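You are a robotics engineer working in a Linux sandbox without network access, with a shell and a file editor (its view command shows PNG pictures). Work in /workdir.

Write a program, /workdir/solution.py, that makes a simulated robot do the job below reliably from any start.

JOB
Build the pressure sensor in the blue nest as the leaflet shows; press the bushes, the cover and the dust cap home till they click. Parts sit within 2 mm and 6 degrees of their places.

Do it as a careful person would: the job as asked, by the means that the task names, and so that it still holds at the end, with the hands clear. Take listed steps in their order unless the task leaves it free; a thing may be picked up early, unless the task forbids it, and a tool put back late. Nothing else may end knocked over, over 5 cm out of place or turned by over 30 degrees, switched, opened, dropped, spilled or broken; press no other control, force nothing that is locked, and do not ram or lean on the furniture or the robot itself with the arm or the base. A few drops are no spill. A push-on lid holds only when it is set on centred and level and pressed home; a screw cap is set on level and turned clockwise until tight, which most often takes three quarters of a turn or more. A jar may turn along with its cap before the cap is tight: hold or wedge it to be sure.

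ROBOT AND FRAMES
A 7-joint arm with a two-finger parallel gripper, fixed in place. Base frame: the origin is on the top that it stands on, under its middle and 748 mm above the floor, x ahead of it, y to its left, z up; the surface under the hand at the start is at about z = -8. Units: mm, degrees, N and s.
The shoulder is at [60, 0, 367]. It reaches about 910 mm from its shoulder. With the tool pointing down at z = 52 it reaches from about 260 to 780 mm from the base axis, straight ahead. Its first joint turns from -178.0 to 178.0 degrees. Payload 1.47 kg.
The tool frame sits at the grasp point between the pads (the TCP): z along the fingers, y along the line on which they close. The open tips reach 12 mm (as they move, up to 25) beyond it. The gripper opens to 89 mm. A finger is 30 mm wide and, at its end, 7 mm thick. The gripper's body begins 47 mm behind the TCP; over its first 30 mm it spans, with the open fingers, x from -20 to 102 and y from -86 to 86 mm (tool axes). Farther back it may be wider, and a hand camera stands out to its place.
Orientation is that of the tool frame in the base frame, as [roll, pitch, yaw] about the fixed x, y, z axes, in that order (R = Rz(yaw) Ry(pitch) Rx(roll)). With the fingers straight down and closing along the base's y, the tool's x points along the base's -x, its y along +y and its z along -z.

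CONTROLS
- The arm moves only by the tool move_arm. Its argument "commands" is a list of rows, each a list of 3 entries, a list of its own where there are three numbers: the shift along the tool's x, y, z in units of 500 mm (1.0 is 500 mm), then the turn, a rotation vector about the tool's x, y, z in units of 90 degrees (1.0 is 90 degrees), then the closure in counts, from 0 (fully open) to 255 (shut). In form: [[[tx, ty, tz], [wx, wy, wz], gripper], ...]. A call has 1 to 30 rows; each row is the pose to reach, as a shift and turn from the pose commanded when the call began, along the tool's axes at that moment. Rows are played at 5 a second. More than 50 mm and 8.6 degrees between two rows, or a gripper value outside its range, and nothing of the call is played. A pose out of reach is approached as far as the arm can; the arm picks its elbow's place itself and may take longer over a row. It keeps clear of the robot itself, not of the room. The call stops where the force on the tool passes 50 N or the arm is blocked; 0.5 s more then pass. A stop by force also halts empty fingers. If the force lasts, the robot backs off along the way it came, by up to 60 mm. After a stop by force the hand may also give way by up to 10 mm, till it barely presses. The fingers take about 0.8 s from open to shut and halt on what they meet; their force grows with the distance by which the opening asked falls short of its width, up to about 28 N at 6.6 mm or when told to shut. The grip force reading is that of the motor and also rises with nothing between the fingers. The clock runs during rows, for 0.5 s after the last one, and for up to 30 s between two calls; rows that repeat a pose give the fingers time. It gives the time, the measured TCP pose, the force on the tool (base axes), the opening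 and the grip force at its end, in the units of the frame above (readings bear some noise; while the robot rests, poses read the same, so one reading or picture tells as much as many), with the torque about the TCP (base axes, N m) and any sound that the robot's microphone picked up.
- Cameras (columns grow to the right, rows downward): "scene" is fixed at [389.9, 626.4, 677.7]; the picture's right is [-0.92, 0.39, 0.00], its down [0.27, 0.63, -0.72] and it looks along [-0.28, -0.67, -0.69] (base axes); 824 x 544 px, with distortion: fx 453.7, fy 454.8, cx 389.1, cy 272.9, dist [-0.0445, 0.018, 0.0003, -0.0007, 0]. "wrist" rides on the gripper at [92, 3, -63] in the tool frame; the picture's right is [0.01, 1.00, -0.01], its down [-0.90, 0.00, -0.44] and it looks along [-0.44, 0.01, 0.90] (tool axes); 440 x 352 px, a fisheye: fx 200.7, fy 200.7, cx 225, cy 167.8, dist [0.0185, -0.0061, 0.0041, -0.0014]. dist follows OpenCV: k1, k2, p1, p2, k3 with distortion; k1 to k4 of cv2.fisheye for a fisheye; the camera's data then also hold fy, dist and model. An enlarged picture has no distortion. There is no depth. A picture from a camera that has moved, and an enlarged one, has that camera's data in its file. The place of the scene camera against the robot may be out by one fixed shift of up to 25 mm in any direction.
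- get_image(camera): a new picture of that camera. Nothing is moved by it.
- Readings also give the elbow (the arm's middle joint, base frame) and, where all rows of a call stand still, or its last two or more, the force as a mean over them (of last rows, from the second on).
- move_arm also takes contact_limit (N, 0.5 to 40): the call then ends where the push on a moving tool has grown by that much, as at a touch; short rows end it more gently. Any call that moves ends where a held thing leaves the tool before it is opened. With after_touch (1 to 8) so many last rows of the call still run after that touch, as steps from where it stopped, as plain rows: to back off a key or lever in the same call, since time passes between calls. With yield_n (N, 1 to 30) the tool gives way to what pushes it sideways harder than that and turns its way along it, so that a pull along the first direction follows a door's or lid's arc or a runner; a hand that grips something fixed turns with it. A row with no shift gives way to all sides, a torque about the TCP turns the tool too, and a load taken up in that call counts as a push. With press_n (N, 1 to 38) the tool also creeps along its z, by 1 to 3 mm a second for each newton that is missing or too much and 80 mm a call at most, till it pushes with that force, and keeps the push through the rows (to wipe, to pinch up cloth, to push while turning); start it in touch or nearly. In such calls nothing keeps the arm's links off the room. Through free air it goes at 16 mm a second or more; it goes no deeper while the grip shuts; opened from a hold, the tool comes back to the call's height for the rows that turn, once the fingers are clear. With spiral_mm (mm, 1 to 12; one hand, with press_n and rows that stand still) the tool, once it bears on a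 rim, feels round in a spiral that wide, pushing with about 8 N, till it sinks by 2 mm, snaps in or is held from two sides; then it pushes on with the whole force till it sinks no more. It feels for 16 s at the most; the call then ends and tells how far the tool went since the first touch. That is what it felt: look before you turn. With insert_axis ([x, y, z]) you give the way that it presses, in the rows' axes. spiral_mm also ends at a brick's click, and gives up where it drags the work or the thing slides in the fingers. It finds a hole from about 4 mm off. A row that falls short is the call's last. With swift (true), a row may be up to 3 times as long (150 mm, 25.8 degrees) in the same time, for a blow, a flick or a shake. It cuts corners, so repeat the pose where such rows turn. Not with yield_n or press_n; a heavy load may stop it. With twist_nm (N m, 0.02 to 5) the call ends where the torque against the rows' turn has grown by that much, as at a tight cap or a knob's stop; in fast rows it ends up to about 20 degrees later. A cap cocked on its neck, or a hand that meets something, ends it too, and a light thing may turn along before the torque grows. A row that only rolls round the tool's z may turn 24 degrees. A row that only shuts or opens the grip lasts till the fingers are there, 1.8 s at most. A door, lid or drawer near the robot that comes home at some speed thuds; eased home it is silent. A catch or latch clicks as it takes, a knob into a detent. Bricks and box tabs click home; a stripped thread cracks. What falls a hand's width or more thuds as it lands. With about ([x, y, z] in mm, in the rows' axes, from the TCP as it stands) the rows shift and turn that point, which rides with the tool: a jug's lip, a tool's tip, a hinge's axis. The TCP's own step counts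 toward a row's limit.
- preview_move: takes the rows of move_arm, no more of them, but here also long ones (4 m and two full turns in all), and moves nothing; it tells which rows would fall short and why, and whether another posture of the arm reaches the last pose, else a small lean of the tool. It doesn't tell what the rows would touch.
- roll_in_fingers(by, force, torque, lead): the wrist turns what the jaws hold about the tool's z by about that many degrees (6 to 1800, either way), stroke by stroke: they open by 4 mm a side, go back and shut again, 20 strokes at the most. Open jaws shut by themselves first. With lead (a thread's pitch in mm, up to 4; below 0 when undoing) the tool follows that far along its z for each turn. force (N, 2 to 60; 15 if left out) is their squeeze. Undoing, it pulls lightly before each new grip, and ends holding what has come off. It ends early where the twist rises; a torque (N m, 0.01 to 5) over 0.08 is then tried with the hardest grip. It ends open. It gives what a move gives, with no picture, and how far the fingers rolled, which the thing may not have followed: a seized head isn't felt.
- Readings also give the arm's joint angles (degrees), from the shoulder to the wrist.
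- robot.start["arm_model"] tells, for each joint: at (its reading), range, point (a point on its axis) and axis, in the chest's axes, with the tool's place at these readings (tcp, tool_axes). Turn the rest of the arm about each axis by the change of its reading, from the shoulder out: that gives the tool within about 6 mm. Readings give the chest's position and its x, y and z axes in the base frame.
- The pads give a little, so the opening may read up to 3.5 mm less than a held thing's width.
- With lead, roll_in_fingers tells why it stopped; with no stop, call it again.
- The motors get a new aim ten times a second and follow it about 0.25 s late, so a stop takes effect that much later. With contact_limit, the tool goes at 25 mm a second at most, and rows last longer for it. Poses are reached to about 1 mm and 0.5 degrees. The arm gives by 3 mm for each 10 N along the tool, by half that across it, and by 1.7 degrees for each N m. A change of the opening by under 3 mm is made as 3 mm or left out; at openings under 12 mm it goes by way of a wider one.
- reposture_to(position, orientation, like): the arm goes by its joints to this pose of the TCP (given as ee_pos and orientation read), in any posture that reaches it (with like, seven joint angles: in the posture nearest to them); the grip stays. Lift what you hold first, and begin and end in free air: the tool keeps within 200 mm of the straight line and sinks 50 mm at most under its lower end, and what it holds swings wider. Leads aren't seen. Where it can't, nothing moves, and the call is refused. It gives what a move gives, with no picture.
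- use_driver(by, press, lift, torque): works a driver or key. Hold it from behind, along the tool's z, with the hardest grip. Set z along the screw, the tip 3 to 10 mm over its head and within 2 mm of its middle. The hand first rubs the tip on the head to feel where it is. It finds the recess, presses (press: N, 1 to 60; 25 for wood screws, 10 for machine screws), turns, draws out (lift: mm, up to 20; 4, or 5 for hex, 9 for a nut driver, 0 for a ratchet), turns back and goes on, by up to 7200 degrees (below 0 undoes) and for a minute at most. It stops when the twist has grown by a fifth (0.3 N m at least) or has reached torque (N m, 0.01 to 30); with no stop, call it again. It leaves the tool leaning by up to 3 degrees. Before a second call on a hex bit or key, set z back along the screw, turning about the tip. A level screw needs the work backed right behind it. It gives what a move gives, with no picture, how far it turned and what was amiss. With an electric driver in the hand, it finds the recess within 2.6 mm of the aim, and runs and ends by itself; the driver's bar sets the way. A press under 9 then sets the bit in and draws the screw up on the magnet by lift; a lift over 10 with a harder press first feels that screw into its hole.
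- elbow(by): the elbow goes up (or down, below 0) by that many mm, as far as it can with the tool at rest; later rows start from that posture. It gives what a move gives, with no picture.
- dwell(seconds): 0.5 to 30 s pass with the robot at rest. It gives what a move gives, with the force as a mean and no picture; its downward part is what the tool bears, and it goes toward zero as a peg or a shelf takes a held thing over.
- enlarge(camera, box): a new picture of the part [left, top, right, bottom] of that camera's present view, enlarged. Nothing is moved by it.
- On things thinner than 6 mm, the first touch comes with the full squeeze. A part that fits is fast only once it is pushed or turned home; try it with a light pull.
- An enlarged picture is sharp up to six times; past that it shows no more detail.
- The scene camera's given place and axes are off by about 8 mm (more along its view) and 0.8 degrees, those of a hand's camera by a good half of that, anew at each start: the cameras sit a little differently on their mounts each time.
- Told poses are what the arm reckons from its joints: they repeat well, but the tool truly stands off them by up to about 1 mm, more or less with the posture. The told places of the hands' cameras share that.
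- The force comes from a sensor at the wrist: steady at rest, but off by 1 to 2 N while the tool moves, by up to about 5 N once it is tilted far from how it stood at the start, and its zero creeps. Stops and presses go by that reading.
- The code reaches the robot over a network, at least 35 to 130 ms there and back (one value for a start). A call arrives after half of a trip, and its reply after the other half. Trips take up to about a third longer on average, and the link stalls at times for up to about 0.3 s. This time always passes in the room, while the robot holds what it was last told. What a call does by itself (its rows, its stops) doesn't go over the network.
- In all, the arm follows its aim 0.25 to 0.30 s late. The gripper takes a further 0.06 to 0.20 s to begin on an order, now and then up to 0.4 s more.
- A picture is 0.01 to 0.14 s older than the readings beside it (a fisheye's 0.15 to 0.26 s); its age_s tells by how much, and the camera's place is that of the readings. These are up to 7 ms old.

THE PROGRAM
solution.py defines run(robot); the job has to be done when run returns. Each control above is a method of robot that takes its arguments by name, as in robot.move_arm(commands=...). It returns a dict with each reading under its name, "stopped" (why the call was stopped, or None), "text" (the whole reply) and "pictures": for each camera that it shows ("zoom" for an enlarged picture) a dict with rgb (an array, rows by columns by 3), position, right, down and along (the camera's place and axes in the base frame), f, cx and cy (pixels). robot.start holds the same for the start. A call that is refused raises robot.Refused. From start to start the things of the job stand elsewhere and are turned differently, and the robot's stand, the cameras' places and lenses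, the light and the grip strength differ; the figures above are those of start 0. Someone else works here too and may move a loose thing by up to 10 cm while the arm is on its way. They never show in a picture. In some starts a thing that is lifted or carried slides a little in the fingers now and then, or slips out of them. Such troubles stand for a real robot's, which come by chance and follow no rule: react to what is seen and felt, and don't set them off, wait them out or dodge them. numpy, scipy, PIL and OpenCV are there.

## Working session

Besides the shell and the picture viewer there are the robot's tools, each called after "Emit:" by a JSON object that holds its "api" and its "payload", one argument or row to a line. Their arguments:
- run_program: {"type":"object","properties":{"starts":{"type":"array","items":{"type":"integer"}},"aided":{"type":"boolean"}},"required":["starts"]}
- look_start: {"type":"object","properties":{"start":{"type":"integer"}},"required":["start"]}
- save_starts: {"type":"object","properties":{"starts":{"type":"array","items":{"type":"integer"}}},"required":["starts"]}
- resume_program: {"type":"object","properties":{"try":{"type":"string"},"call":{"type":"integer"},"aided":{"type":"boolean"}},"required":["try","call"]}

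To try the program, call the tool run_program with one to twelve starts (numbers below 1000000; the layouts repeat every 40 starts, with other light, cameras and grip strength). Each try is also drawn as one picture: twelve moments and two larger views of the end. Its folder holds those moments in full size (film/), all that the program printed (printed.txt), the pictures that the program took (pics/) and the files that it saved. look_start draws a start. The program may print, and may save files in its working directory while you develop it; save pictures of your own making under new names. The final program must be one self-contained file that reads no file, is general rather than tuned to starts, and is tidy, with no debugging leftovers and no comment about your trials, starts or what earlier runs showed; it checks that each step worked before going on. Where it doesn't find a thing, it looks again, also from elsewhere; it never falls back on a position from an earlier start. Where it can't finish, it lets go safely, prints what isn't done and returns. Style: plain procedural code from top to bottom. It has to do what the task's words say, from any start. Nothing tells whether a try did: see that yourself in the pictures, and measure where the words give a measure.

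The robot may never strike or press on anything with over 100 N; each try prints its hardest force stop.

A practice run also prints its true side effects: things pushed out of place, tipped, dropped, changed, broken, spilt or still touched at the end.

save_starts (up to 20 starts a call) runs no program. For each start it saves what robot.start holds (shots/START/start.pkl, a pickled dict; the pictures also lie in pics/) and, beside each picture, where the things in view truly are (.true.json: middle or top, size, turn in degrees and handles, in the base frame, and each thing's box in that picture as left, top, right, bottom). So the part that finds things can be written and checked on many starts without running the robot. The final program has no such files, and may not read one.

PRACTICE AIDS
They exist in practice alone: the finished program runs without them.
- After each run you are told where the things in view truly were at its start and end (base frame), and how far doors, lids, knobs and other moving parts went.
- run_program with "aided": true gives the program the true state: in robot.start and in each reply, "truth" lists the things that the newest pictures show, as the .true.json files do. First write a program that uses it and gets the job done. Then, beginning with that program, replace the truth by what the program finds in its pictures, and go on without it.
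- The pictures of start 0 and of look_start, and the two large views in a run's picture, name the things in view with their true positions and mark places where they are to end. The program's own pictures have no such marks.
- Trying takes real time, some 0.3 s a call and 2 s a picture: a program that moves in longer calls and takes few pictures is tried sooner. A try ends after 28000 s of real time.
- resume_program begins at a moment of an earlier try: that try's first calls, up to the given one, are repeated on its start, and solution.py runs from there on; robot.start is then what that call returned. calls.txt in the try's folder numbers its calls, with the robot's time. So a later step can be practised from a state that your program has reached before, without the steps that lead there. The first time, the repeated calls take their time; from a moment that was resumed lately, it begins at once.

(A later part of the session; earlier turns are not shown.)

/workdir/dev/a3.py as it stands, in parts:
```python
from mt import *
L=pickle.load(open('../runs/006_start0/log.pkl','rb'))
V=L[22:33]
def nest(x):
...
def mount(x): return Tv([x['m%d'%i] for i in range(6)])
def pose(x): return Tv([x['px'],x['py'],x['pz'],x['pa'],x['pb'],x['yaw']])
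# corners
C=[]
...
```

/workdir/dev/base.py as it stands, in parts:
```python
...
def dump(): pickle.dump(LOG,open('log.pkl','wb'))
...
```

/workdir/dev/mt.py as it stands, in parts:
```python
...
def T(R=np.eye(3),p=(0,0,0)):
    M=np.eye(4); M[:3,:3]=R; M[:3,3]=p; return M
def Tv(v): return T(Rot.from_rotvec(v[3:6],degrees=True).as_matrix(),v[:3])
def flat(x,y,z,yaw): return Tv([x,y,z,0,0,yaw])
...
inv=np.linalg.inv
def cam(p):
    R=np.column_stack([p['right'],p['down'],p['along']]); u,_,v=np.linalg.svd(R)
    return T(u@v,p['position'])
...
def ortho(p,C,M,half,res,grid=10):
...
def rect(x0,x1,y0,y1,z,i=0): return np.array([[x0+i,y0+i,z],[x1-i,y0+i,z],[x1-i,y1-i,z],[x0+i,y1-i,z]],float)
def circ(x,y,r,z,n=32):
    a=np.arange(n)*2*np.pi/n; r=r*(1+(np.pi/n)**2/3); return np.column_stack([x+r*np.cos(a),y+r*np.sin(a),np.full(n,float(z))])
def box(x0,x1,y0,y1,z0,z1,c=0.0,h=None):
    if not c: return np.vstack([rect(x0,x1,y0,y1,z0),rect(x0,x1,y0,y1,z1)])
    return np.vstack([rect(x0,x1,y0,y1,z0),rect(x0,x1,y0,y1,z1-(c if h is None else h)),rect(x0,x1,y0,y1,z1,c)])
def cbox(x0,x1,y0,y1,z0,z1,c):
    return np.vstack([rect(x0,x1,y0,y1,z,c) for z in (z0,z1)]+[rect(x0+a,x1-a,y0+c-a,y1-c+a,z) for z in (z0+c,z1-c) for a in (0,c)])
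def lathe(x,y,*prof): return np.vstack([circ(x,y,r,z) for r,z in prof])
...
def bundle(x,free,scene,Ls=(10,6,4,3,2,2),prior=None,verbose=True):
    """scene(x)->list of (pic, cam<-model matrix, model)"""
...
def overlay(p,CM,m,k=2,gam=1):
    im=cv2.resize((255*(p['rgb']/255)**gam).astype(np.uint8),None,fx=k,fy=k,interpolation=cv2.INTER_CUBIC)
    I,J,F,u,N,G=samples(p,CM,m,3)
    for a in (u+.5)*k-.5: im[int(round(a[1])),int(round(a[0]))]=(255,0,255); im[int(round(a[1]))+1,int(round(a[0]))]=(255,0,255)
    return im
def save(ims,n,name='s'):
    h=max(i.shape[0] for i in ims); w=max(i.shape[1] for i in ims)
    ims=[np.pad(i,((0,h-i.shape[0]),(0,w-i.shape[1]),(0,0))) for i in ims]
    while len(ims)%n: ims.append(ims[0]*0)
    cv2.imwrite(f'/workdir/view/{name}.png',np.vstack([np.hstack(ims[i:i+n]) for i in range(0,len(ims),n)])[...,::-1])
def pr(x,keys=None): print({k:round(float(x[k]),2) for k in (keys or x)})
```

View /workdir/view/s.png

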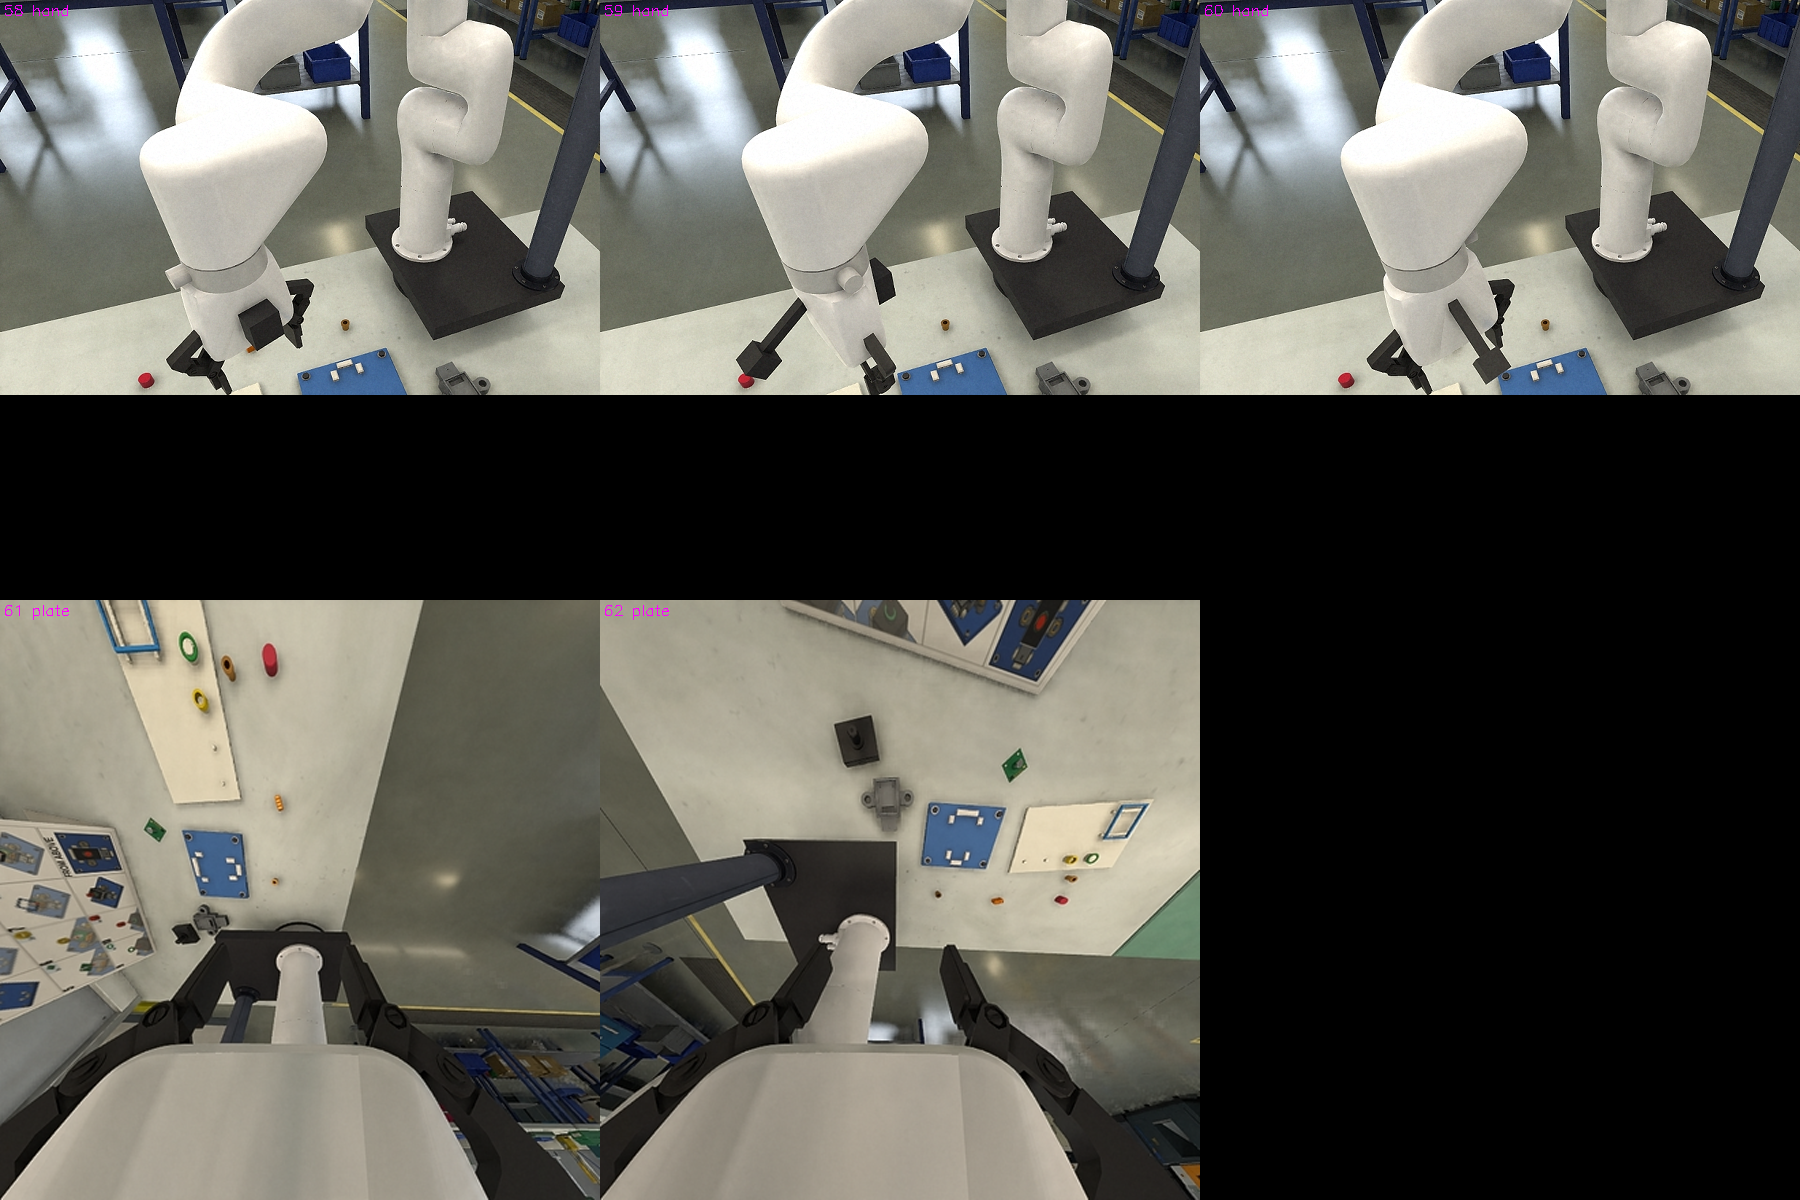

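```bash
cd /workdir/dev; python3 - <<'E'
s=open('a3.py').read()
s=s[:s.index("# corners")].replace("006_start0","007_start0").replace("L[22:33]","L[0:14]")
s+='''
fr=['px','py','pz','yaw','pa','pb']+['m%d'%i for i in range(6)]
def scene(x):
    m=nest(x); out=[]
    for i,p in enumerate(V):
        K=np.diag([1+x['fs']/100,1+x['fs']/100,1,1]); K[0,2]=x.get('du',0)/p['f']; K[1,2]=x.get('dv',0)/p['f']
        out.append((p,K@inv(cam(p)@mount(x))@T(p=[x.get('e%d%d'%(i,k),0) for k in range(3)])@pose(x),m))
    return out
x=pickle.load(open('nestfit2.pkl','rb'))
x=bundle(x,fr+list(D),scene,(6,5,4,3,3,2,2,2,2),verbose=False); pr(x)
bundle(x,fr,scene,(2,))
pickle.dump(x,open('nestfit3.pkl','wb'))
y=bundle(dict(x,du=0,dv=0),fr+list(D)+['fs','du','dv'],scene,(2,2,2)); pr(y)
E=['e%d%d'%(i,k) for i in range(14) for k in range(3)]
y=bundle(dict(x,**{k:0 for k in E}),fr+list(D)+E,scene,(3,2,2,2),prior={k:0.3 for k in E}); pr(y,fr+['a','b']); print(np.array([y[k] for k in E]).reshape(-1,3).round(2))
'''
open('a5.py','w').write(s)
E
python3 a5.py; grep ^snap ../runs/007_start0/printed.txt | cut -d'[' -f1 | cut -c6-28 | tr '\n' ';'
```

```text
{'a': 85.96, 'b': 68.77, 't': 13.27, 'c': 1.61, 'w1': 23.58, 'y1': 47.9, 'd': 10.56, 'w2': 13.9, 'y2': -50.05, 'x3': 27.52, 'y3': 31.24, 'y3b': 46.11, 'x4': 17.83, 'y4': -47.2, 'y4b': -28.05, 'h': 7.66, 'ch': 2.01, 'chh': 1.95, 'bx': 71.96, 'by': 54.75, 'br': 7.87, 'bh': 2.15, 'px': 290.71, 'py': 219.38, 'pz': 4.76, 'pa': -0.06, 'pb': -0.0, 'yaw': -2.3, 'm0': 7.15, 'm1': 2.73, 'm2': -4.1, 'm3': -0.23, 'm4': -0.29, 'm5': -0.59, 'fs': 0.0}
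L 2 n 8659 med 0.195
L 2 n 8684 med 0.194
L 2 n 8699 med 0.19
L 2 n 8701 med 0.191
{'a': 86.02, 'b': 68.8, 't': 13.39, 'c': 1.52, 'w1': 23.62, 'y1': 47.95, 'd': 10.58, 'w2': 13.93, 'y2': -50.13, 'x3': 27.56, 'y3': 31.26, 'y3b': 46.17, 'x4': 17.85, 'y4': -47.28, 'y4b': -28.09, 'h': 7.61, 'ch': 2.02, 'chh': 1.95, 'bx': 72.02, 'by': 54.79, 'br': 7.88, 'bh': 2.08, 'px': 290.71, 'py': 219.39, 'pz': 4.78, 'pa': -0.09, 'pb': 0.02, 'yaw': -2.26, 'm0': 6.79, 'm1': 2.15, 'm2': -4.07, 'm3': -0.26, 'm4': -0.28, 'm5': -0.6, 'fs': -0.09, 'du': -0.55, 'dv': -0.84}
L 3 n 8852 med 0.122
L 2 n 8763 med 0.096
L 2 n 8713 med 0.094
L 2 n 8710 med 0.094
{'px': 290.73, 'py': 219.41, 'pz': 4.86, 'yaw': -2.29, 'pa': -0.06, 'pb': 0.05, 'm0': 6.98, 'm1': 2.27, 'm2': -4.39, 'm3': -0.34, 'm4': -0.25, 'm5': -0.58, 'a': 86.05, 'b': 68.83}
[[ 0.05  0.12 -0.02]
 [-0.04 -0.03 -0.03]
 [ 0.12  0.08  0.23]
 [-0.1  -0.08 -0.29]
 [ 0.03 -0.16  0.25]
 [-0.35 -0.15 -0.11]
 [ 0.15  0.1   0.12]
 [-0.01  0.07 -0.07]
 [-0.06  0.17 -0.07]
 [-0.05 -0.24  0.12]
 [ 0.17  0.12 -0.02]
 [ 0.05  0.15 -0.  ]
 [ 0.16 -0.14  0.03]
 [-0.13 -0.03 -0.15]]
0 nest ;1 nest ;2 nest ;3 nest ;4 nest ;5 nest ;6 nest ;7 nest ;8 nest ;9 nest ;10 nest ;11 nest ;12 nest ;13 nest ;14 open housing ;15 open housing ;16 open housing ;17 open housing ;18 stem cover ;19 stem cover ;20 stem cover ;21 stem cover ;22 stem cover ;23 circuit board ;24 circuit board ;25 circuit board ;26 circuit board ;27 circuit board ;28 contact block ;29 contact block ;30 contact block ;31 contact block ;32 contact block ;33 flanged bush ;34 flanged bush ;35 flanged bush ;36 flanged bush ;37 flanged bush ;38 dust cap ;39 dust cap ;40 dust cap ;41 dust cap ;42 dust cap ;43 gel ring ;44 gel ring ;45 gel ring ;46 gel ring ;47 gel ring ;48 stem seal ;49 stem seal ;50 stem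 seal ;51 stem seal ;52 stem seal ;53 cover gasket ;54 cover gasket ;55 cover gasket ;56 cover gasket ;57 cover gasket ;58 hand ;59 hand ;60 hand ;61 plate ;62 plate ;
```

```bash
cd /workdir/dev; cat >> mt.py <<'E'
M0=Tv([6.98,2.28,-4.4,-0.35,-0.25,-0.57])
E
cat > a4.py <<'E'
from mt import *
L=pickle.load(open('../runs/007_start0/log.pkl','rb'))
def g(p):
    p=dict(p); p['rgb']=(255*(p['rgb']/255)**.5).astype(np.uint8); return p
save([ortho(p,cam(p)@M0,F,h,290/h,5) for p,F,h in ((g(L[19]),flat(62,382,12,-80),42),(g(L[20]),flat(62,382,12,-80),48),(g(L[22]),flat(62,382,12,-80),48),
 (L[24],flat(377,358,-6,43),24),(L[25],flat(377,358,-6,43),24),(L[29],flat(437,53,11,15),17),(L[54],flat(652,261,12,3),48),(L[55],flat(652,261,12,3),48),(L[62],flat(0,0,100,0),250))],3)
E
sed -i 's/290\/h,5)/290\/h,5 if h<100 else 50)/' a4.py; python3 a4.py
```

```text
(no output)
```

View /workdir/view/s.png

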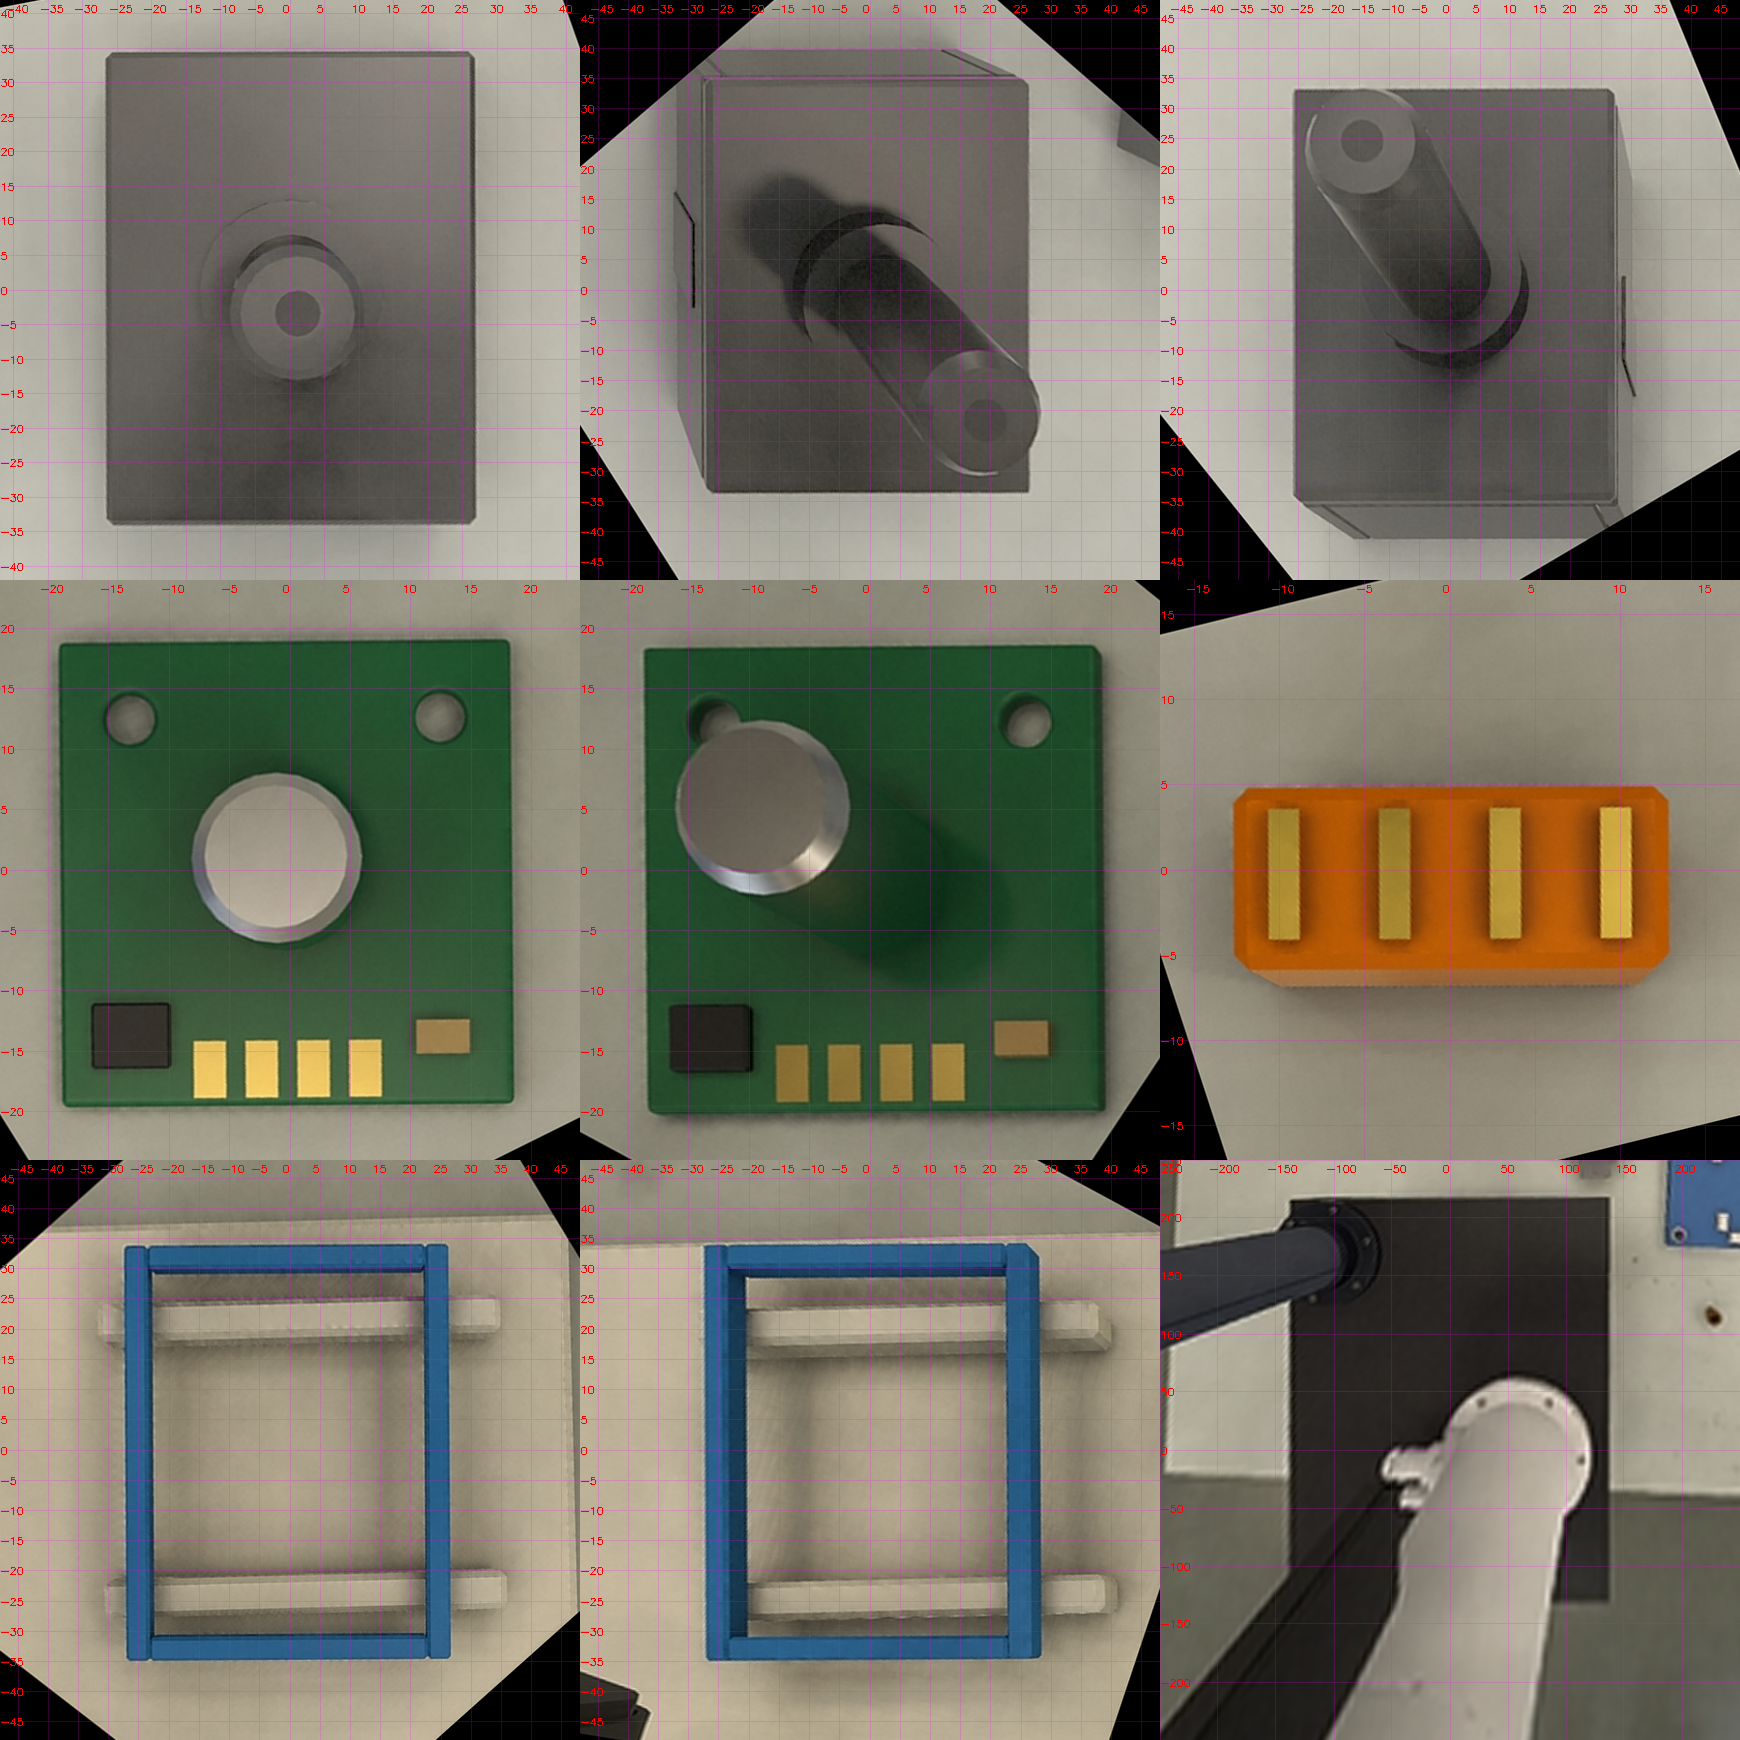

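```bash
cd /workdir/dev; cat > a6.py <<'E'
from mt import *
import sys
L=pickle.load(open('../runs/007_start0/log.pkl','rb')); L6=pickle.load(open('../runs/006_start0/log.pkl','rb'))
class G:
    def __init__(s,d): s.__dict__.update(d)
def housing(x):
    g=G(x)
    S=[box(-g.a,g.a,-g.b,g.b,0,g.h),box(-g.ca,g.ca,g.cy,-g.b+3,g.c0,g.c1)]; Lp=[]
    for s in (1,-1):
        S+=[lathe(s*g.ex,g.ey,(g.er,0),(g.er,g.eh)),box(*sorted((s*24,s*g.ex)),g.ey-g.ew,g.ey+g.ew,0,g.eh)]
        Lp+=[circ(s*g.ex,g.ey,g.hr,g.eh)]
        S+=[lathe(s*g.pinx,g.piny,(g.pr,g.h),(g.pr,g.ph-1),(g.pr-.7,g.ph))]
        S+=[box(*sorted((s*g.wi,s*g.wo)),-g.vo,g.vo,g.h,g.wh,g.wc),box(-g.wo+1,g.wo-1,*sorted((s*g.vi,s*g.vo)),g.h,g.wh,g.wc)]
    Lp+=[rect(-g.ka,g.ka,g.k0,g.k1,g.kh)]
    return dict(solid=S,loop=Lp)
def cover(x):
    g=G(x)
    return dict(solid=[box(-g.a,g.a,-g.b,g.b,0,g.h,g.c),lathe(0,g.sy,(g.r1,g.h),(g.r1,g.h1)),lathe(0,g.sy,(g.r,g.h1),(g.r,g.h2-g.c2),(g.r-g.c2,g.h2))],loop=[circ(0,g.sy,g.r3,g.h2),circ(0,g.sy,g.r-g.c2,g.h2)])
def pcb(x):
    g=G(x)
    return dict(solid=[box(-g.a,g.a,-g.b,g.b,0,g.h),box(g.k0,g.k1,g.k2,g.k3,g.h,g.kh),box(g.l0,g.l1,g.l2,g.l3,g.h,g.lh)],blind=[lathe(0,g.sy,(g.r,g.h),(g.r,g.h2-g.c2),(g.r-g.c2,g.h2))],
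      loop=[circ(s*g.hx,g.hy,g.hr,g.h) for s in (1,-1)]+[circ(0,g.sy,g.r,g.h2-g.c2),circ(0,g.sy,g.r-g.c2,g.h2)]+[rect(i*g.pp-g.pw,i*g.pp+g.pw,g.p0,g.p1,g.h) for i in (-1.5,-.5,.5,1.5)])
def block(x):
    g=G(x)
    return dict(solid=[cbox(-g.a,g.a,-g.b,g.b,0,g.h,g.c)],loop=[rect(i*g.pp-g.pw,i*g.pp+g.pw,-g.p0,g.p0,g.h2) for i in (-1.5,-.5,.5,1.5)],blind=[box(i*g.pp-g.pw,i*g.pp+g.pw,-g.p0,g.p0,g.h,g.h2) for i in (-1.5,-.5,.5,1.5)])
def bush(x):
    g=G(x)
    return dict(solid=[lathe(0,0,(g.r-g.c,0),(g.r,g.c),(g.r,g.h1+1)),lathe(0,0,(g.R,g.h1),(g.R,g.h))],loop=[circ(0,0,g.ri,g.h),circ(0,0,g.R,g.h)])
def cap(x):
    g=G(x)
    return dict(solid=[lathe(0,0,(g.r,0),(g.r,g.h-g.c),(g.r-g.c,g.h))],loop=[circ(0,0,g.r-g.c,g.h)])
def ring(x):
    g=G(x)
    return dict(solid=[lathe(0,0,(g.r,0),(g.r,g.h))],loop=[circ(0,0,g.ri,g.h),circ(0,0,g.r,g.h)])
def seal(x):
    g=G(x); a=np.radians(np.arange(-90,91,22.5))
    return dict(solid=[lathe(0,0,*zip(g.R+g.r*np.cos(a),g.r+g.r*np.sin(a)))],loop=[])
def gasket(x):
    g=G(x); S=[]
    for s in (1,-1): S+=[cbox(*sorted((s*g.wi,s*g.wo)),-g.vo,g.vo,0,g.h,g.c),cbox(-g.wo,g.wo,*sorted((s*g.vi,s*g.vo)),0,g.h,g.c)]
    return dict(solid=S)
P={'open housing':(housing,(116.3,296,-8.4,3),dict(a=27,b=34.4,h=17,ca=17.3,cy=-62.6,c0=0,c1=17,ex=43.7,ey=0,er=13.2,eh=15,ew=11.8,hr=7.3,pinx=12.9,piny=21.3,pr=1.7,ph=24,wi=19.8,wo=22.8,vo=30.4,vi=27.4,wh=27,wc=.6,ka=13.5,k0=-26,k1=-14.5,kh=17)),
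'stem cover':(cover,(62.3,381.8,-8.4,-80),dict(a=27,b=34.4,h=19,c=.7,sy=0,r1=12.9,h1=22,r=8,h2=49.6,c2=1,r3=2.7)),
'circuit board':(pcb,(377,357.7,-8.4,43.4),dict(a=18.8,b=19.3,h=1.7,k0=-16,k1=-9.7,k2=-16,k3=-10.7,kh=3,l0=10.8,l1=15,l2=-14.8,l3=-12.2,lh=3,sy=0,r=6.4,h2=15.7,c2=1,hx=12.9,hy=12.9,hr=2.25,pp=4.3,pw=1.35,p0=-18.6,p1=-14)),
'contact block':(block,(437,53,-8.4,15),dict(a=12.9,b=5.35,h=18.3,c=.8,pp=6.45,pw=.9,p0=3.8,h2=19.8)),
'flanged bush':(bush,(615,126,-8.4,0),dict(r=6.4,c=.5,h1=15,R=8.5,h=18.2,ri=4.4)),
'dust cap':(cap,(627,59,-8.4,0),dict(r=11,h=17,c=1)),
'gel ring':(ring,(576,177,7.8,0),dict(r=10.2,ri=6.9,h=8.6)),
'stem seal':(seal,(630,181,7.8,0),dict(R=10.7,r=2.15)),
'cover gasket':(gasket,(652,261,7.8,3),dict(wi=23.2,wo=27,vi=30.7,vo=34.4,h=4.3,c=.5))}
ims=[]
for n,(f,p0,D) in P.items():
    V=[p for p in L if p['tag']==n]; seen=[]
    for p in L6:
        if p['tag']==n and all(np.linalg.norm(p['position']-s)>10 for s in seen): V.append(p); seen.append(p['position'])
    for p in V: p['gam']=True
    E=['e%d_%d'%(i,k) for i in range(len(V)) for k in range(3)]
    x=dict(D,px=p0[0],py=p0[1],pz=p0[2],yaw=p0[3],**{k:0 for k in E})
    def scene(x):
        m=f(x); return [(p,inv(cam(p)@M0)@T(p=[x['e%d_%d'%(i,k)] for k in range(3)])@flat(x['px'],x['py'],x['pz'],x['yaw']),m) for i,p in enumerate(V)]
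    fr=['px','py','pz','yaw']; pri={k:0.15 for k in E}; pri.update({k:1 for k in D})
    x=bundle(x,fr,scene,(14,10,8),verbose=False)
    x=bundle(x,fr+E,scene,(8,6),prior=pri,verbose=False)
    x=bundle(x,fr+E+list(D),scene,(8,6,5,4,3,3,2,2),prior=pri,verbose=False); print(n,len(V),'e rms',np.std([x[k] for k in E]).round(2)); pr(x,fr+list(D))
    sc=scene(x); ims+=[overlay(*sc[2],gam=.7)]+([overlay(*sc[1],gam=.7)] if n=='open housing' else [])
save(ims[:4],2); save([cv2.resize(i,(580,580),interpolation=cv2.INTER_AREA) for i in ims[4:]],3,'s2')
E
time python3 a6.py
```

```text
open housing 10 e rms 0.21
{'px': 116.23, 'py': 295.88, 'pz': -8.81, 'yaw': 3.15, 'a': 26.86, 'b': 34.37, 'h': 17.45, 'ca': 17.09, 'cy': -62.57, 'c0': 0.15, 'c1': 16.94, 'ex': 43.18, 'ey': -0.05, 'er': 13.94, 'eh': 14.24, 'ew': 11.95, 'hr': 6.67, 'pinx': 13.82, 'piny': 20.53, 'pr': 0.23, 'ph': 24.66, 'wi': 20.29, 'wo': 22.59, 'vo': 30.11, 'vi': 27.72, 'wh': 26.78, 'wc': 0.09, 'ka': 13.5, 'k0': -26.0, 'k1': -14.5, 'kh': 17.0}
stem cover 9 e rms 0.2
{'px': 62.15, 'py': 381.95, 'pz': -8.3, 'yaw': -79.87, 'a': 26.87, 'b': 34.4, 'h': 20.05, 'c': 0.92, 'sy': 0.01, 'r1': 12.87, 'h1': 24.35, 'r': 8.04, 'h2': 49.47, 'c2': 1.28, 'r3': 2.71}
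circuit board 9 e rms 0.41
{'px': 376.99, 'py': 357.77, 'pz': -8.83, 'yaw': 43.5, 'a': 18.75, 'b': 19.28, 'h': 1.61, 'k0': -16.2, 'k1': -9.72, 'k2': -16.19, 'k3': -10.79, 'kh': 2.53, 'l0': 10.81, 'l1': 15.11, 'l2': -15.09, 'l3': -12.45, 'lh': 2.74, 'sy': 0.01, 'r': 6.5, 'h2': 15.76, 'c2': 1.11, 'hx': 13.01, 'hy': 12.98, 'hr': 2.18, 'pp': 4.3, 'pw': 1.36, 'p0': -18.72, 'p1': -13.93}
contact block 9 e rms 0.17
{'px': 437.27, 'py': 52.67, 'pz': -8.19, 'yaw': 15.28, 'a': 12.91, 'b': 5.39, 'h': 18.3, 'c': 0.88, 'pp': 6.46, 'pw': 0.92, 'p0': 3.82, 'h2': 19.85}
flanged bush 8 e rms 0.39
{'px': 615.14, 'py': 125.43, 'pz': -7.24, 'yaw': -4.79, 'r': 6.32, 'c': 1.07, 'h1': 14.14, 'R': 8.52, 'h': 18.48, 'ri': 4.4}
dust cap 8 e rms 0.25
{'px': 626.83, 'py': 58.52, 'pz': -8.85, 'yaw': -2.26, 'r': 10.97, 'h': 17.39, 'c': 1.06}
gel ring 8 e rms 0.25
{'px': 576.2, 'py': 176.74, 'pz': 7.55, 'yaw': 4.42, 'r': 10.2, 'ri': 6.85, 'h': 8.66}
stem seal 8 e rms 0.14
{'px': 629.94, 'py': 180.51, 'pz': 7.91, 'yaw': -0.43, 'R': 10.52, 'r': 2.32}
cover gasket 8 e rms 0.18
{'px': 651.69, 'py': 260.59, 'pz': 7.59, 'yaw': 3.36, 'wi': 23.07, 'wo': 26.98, 'vi': 30.63, 'vo': 34.54, 'h': 4.44, 'c': 0.61}
real	0m8.433s
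user	0m14.523s
sys	0m0.347s
```

View /workdir/view/s.png

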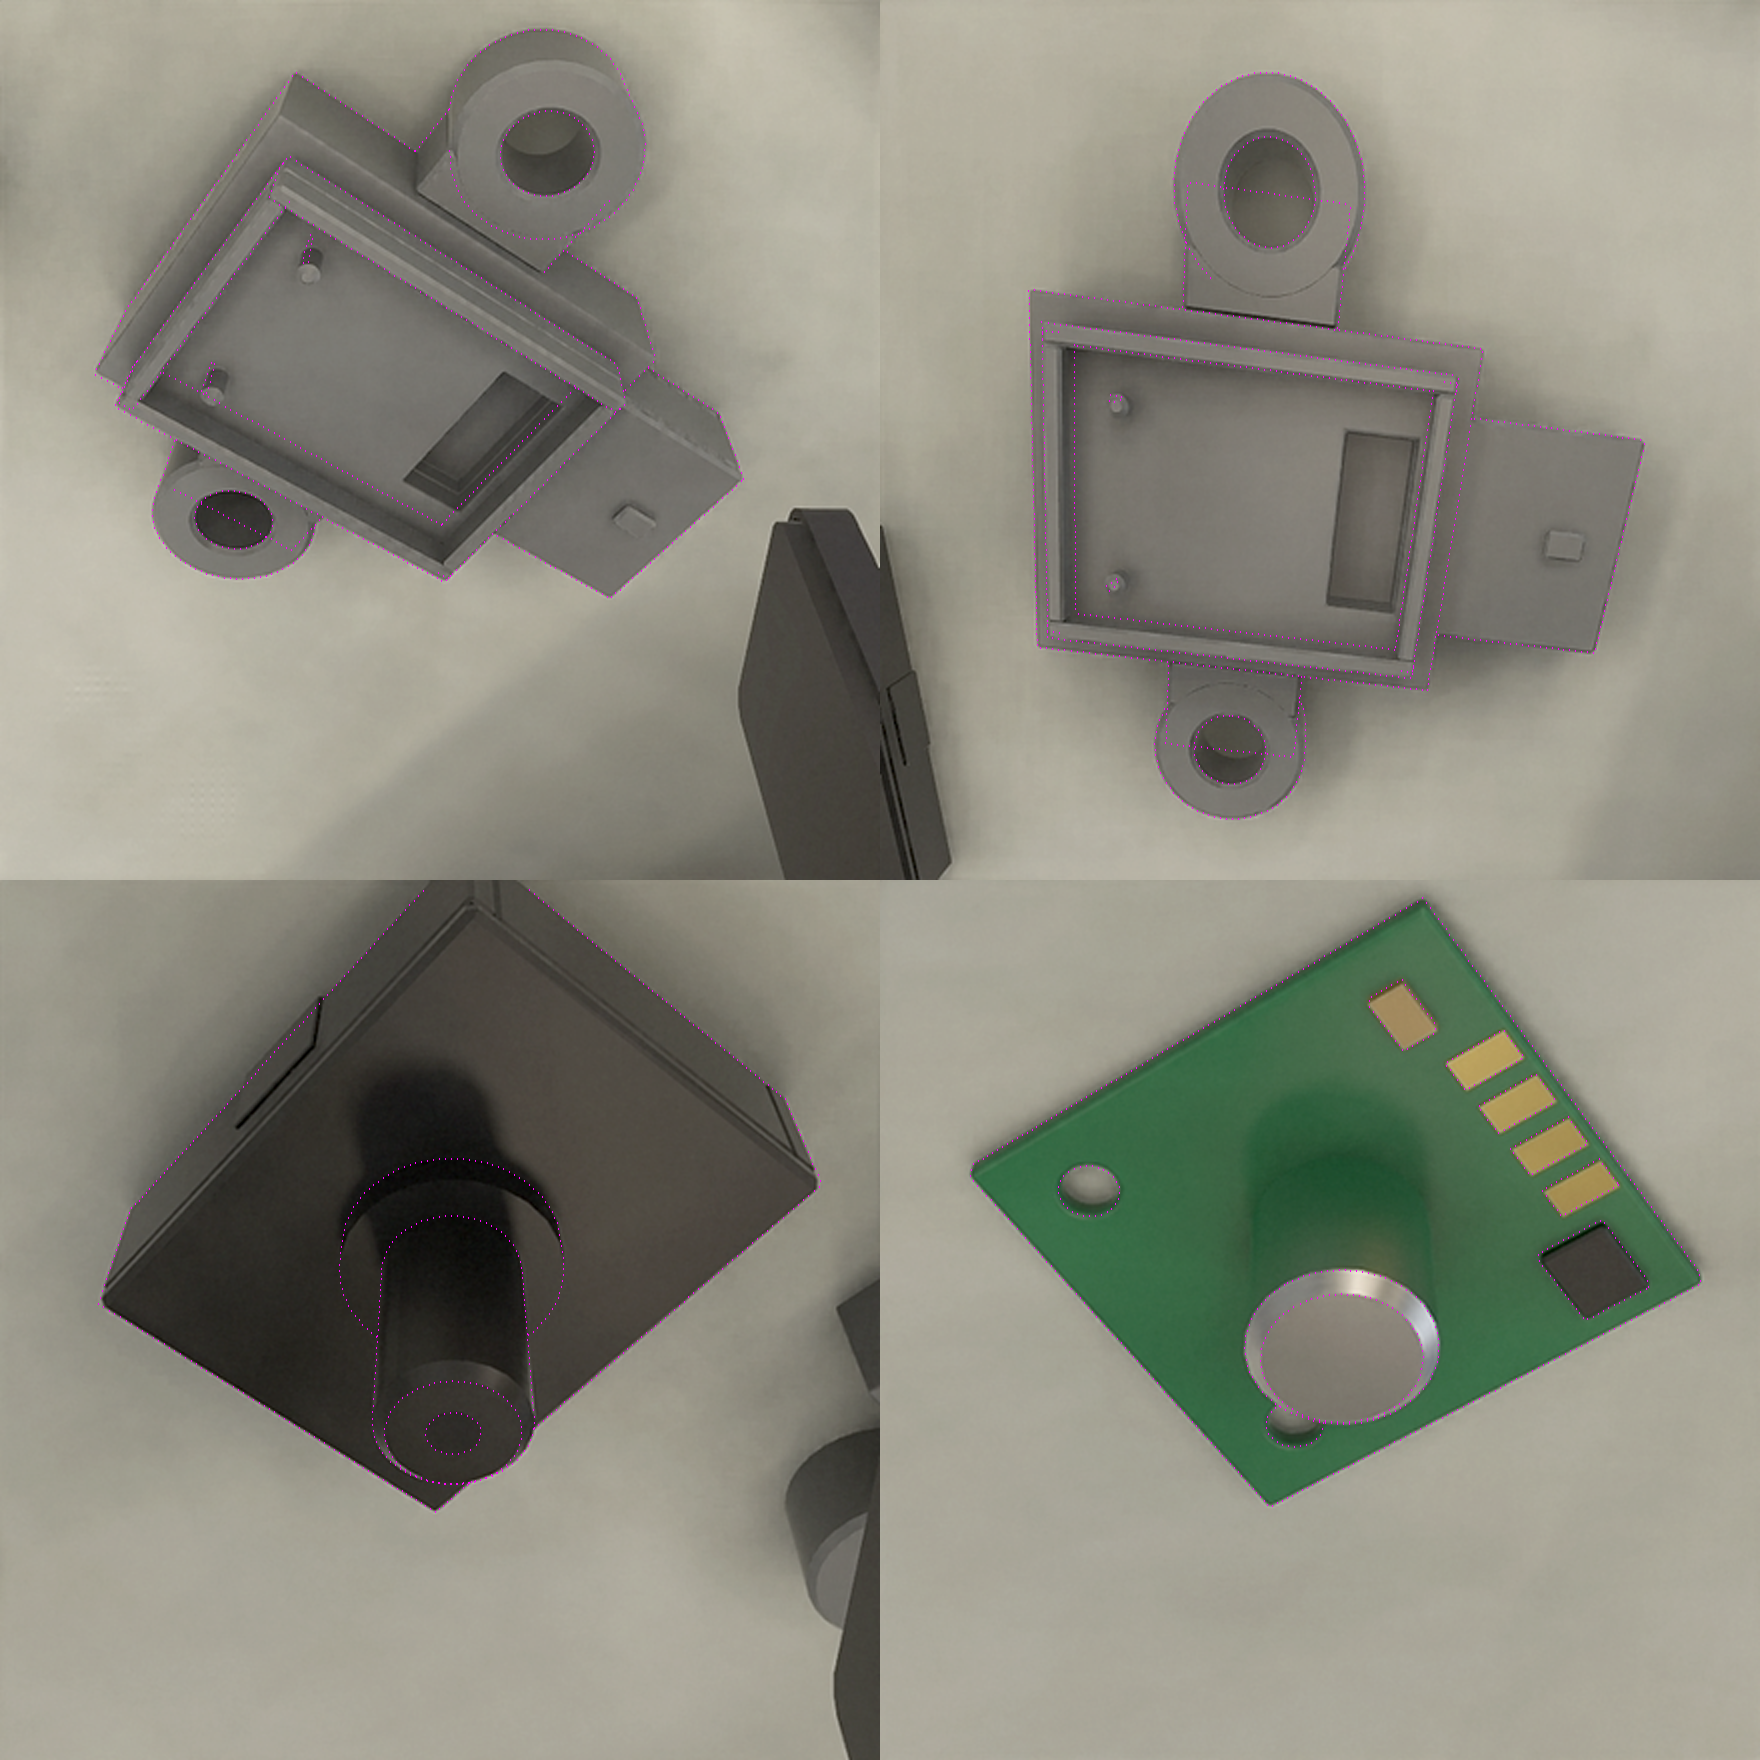

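```bash
cd /workdir/dev; cat > a7.py <<'E'
from mt import *
L=pickle.load(open('../runs/007_start0/log.pkl','rb')); L6=pickle.load(open('../runs/006_start0/log.pkl','rb'))
class G:
    def __init__(s,d): s.__dict__.update(d)
def housing(x):
    g=G(x)
    S=[box(-25,25,-32,32,0,g.h),box(-g.ca,g.ca,g.cy,-30,g.c0,g.c1),box(-g.wo,g.wo,-g.vo,g.vo,g.h,g.wh,g.wc)]; Lp=[]; B=[]
    S=S[:2]; B=[box(-g.wo,g.wo,-g.vo,g.vo,g.h,g.kh)]
    for s in (1,-1):
        S+=[lathe(s*40,0,(13,0),(13,g.eh))]
        B+=[box(*sorted((s*24,s*33)),-11,11,0,13)]
        Lp+=[circ(s*40,0,g.hr,g.eh)]
        S+=[lathe(s*g.pinx,g.piny,(g.pr,g.kh),(g.pr,g.ph-g.pc),(g.pr-g.pc,g.ph))]
        S+=[box(*sorted((s*g.wi,s*g.wo)),-g.vo,g.vo,g.h,g.wh,g.wc),box(-g.wo+1,g.wo-1,*sorted((s*g.vi,s*g.vo)),g.h,g.wh,g.wc)]
    Lp+=[rect(-g.ka,g.ka,g.k0,g.k1,g.kh),rect(-g.wi,g.wi,-g.vi,g.vi,g.kh),rect(-25,25,-32,32,g.h)]
    return dict(solid=S,loop=Lp,blind=B)
n='open housing'; D=dict(h=16,ca=16,cy=-58,c0=0,c1=16,eh=13,hr=6.8,pinx=12,piny=19,pr=1.5,ph=25,pc=.6,wi=18.6,wo=21,vo=28,vi=25.6,wh=25,wc=.5,ka=12.4,k0=-24.2,k1=-13.4,kh=20)
V=[p for p in L if p['tag']==n]+L6[33:39]
for p in V: p['gam']=True
E=['e%d_%d'%(i,k) for i in range(len(V)) for k in range(3)]
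x=dict(D,px=116.23,py=295.88,pz=-8.6,yaw=3.15,**{k:0 for k in E})
def scene(x):
    m=housing(x); return [(p,inv(cam(p)@M0)@T(p=[x['e%d_%d'%(i,k)] for k in range(3)])@flat(x['px'],x['py'],x['pz'],x['yaw'])@np.diag([1.075]*3+[1]),m) for i,p in enumerate(V)]
fr=['px','py','pz','yaw']; pri={k:0.15 for k in E}; pri.update({k:1 for k in D})
x=bundle(x,fr+E,scene,(4,3),prior=pri,verbose=False)
x=bundle(x,fr+E+list(D),scene,(4,3,3,2,2,2),prior=pri,verbose=False); pr(x,fr+list(D))
ims=[overlay(*scene(x)[2],gam=.7)]
def tip(w): return -30.04+np.sqrt(55**2-(w/2-8.94)**2)
def fingers(x,w):
    g=G(x); S=[];B=[]; z=tip(w)+g.dz
    for s in (1,-1):
        y=lambda a,b: sorted((s*(w/2+g.dy+a),s*(w/2+g.dy+b)))
        S+=[np.vstack([box(-g.a,g.a,*y(0,g.t1),z-38,z-g.z1-g.c),box(-g.a+g.c,g.a-g.c,*y(0,g.t1),z-38,z-g.z1)]),np.vstack([box(-g.a2,g.a2,*y(g.t1,g.t2),z-40,z-g.c2),box(-g.a2+g.c2,g.a2-g.c2,*y(g.t1,g.t2),z-40,z)]),box(-g.a3,g.a3,*y(g.t2,g.t3),z-45,z-g.z3)]
        B+=[box(-19,19,*y(-2,60),z-90,z-36)]
    return dict(solid=S,blind=B)
D=dict(dz=0,dy=0,a=15,t1=2,z1=1,c=1.5,a2=16,t2=6,c2=1.5,a3=8,t3=12,z3=10)
for idx in ([2,3],[10,11],[9],[13],[15],[17]):
    V=[L6[i] for i in idx]
    def scene(x): return [(p,inv(cam(p)@M0)@T(p['pose'][1],p['pose'][0])@T(p=[x['ox'],x['oy'],0]),fingers(x,p['width'])) for p in V]
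    x=bundle(dict(D,ox=0,oy=0),list(D)+['ox','oy'],scene,(10,8,6,4,3,2,2),verbose=False); print(V[0]['width'],end=' '); pr(x)
    if idx[0] in (2,10,15): ims.append(overlay(*scene(x)[-1],gam=.6))
save(ims,2)
E
python3 a7.py
```

```text
{'px': 116.3, 'py': 295.85, 'pz': -8.2, 'yaw': 3.15, 'h': 15.71, 'ca': 15.93, 'cy': -58.06, 'c0': 0.08, 'c1': 15.46, 'eh': 13.0, 'hr': 6.19, 'pinx': 12.01, 'piny': 18.0, 'pr': 1.42, 'ph': 24.9, 'pc': 0.71, 'wi': 18.86, 'wo': 20.86, 'vo': 27.86, 'vi': 25.87, 'wh': 24.63, 'wc': -0.02, 'ka': 12.41, 'k0': -24.36, 'k1': -13.6, 'kh': 19.7}
88.8 {'dz': -0.5, 'dy': 0.33, 'a': 15.37, 't1': 2.05, 'z1': -0.06, 'c': 1.16, 'a2': 16.99, 't2': 6.1, 'c2': 2.69, 'a3': 7.65, 't3': 13.78, 'z3': 10.36, 'ox': 0.32, 'oy': -0.18}
46.8 {'dz': 0.27, 'dy': 0.08, 'a': 15.22, 't1': 2.06, 'z1': 1.14, 'c': 2.95, 'a2': 15.58, 't2': 6.88, 'c2': 2.51, 'a3': 7.49, 't3': 13.86, 'z3': 11.35, 'ox': 0.83, 'oy': -0.12}
46.8 {'dz': 0.31, 'dy': 0.06, 'a': 15.09, 't1': 2.15, 'z1': 1.26, 'c': 2.77, 'a2': 15.55, 't2': 6.92, 'c2': 2.56, 'a3': 7.5, 't3': 13.87, 'z3': 11.4, 'ox': 0.85, 'oy': -0.15}
32.8 {'dz': -0.61, 'dy': 0.2, 'a': 14.61, 't1': 0.09, 'z1': -0.23, 'c': 1.74, 'a2': 14.73, 't2': 7.25, 'c2': -0.55, 'a3': 7.73, 't3': 14.13, 'z3': 9.67, 'ox': -0.43, 'oy': -0.22}
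22.8 {'dz': -0.25, 'dy': 0.24, 'a': 15.41, 't1': -0.34, 'z1': -0.01, 'c': 2.02, 'a2': 15.79, 't2': 6.87, 'c2': 1.63, 'a3': 7.75, 't3': 13.84, 'z3': 10.54, 'ox': 0.22, 'oy': -0.15}
12.0 {'dz': -0.76, 'dy': 0.05, 'a': 14.45, 't1': 0.1, 'z1': -0.61, 'c': 1.52, 'a2': 14.59, 't2': 7.09, 'c2': -1.12, 'a3': 7.89, 't3': 14.08, 'z3': 9.39, 'ox': -0.66, 'oy': -0.33}
```

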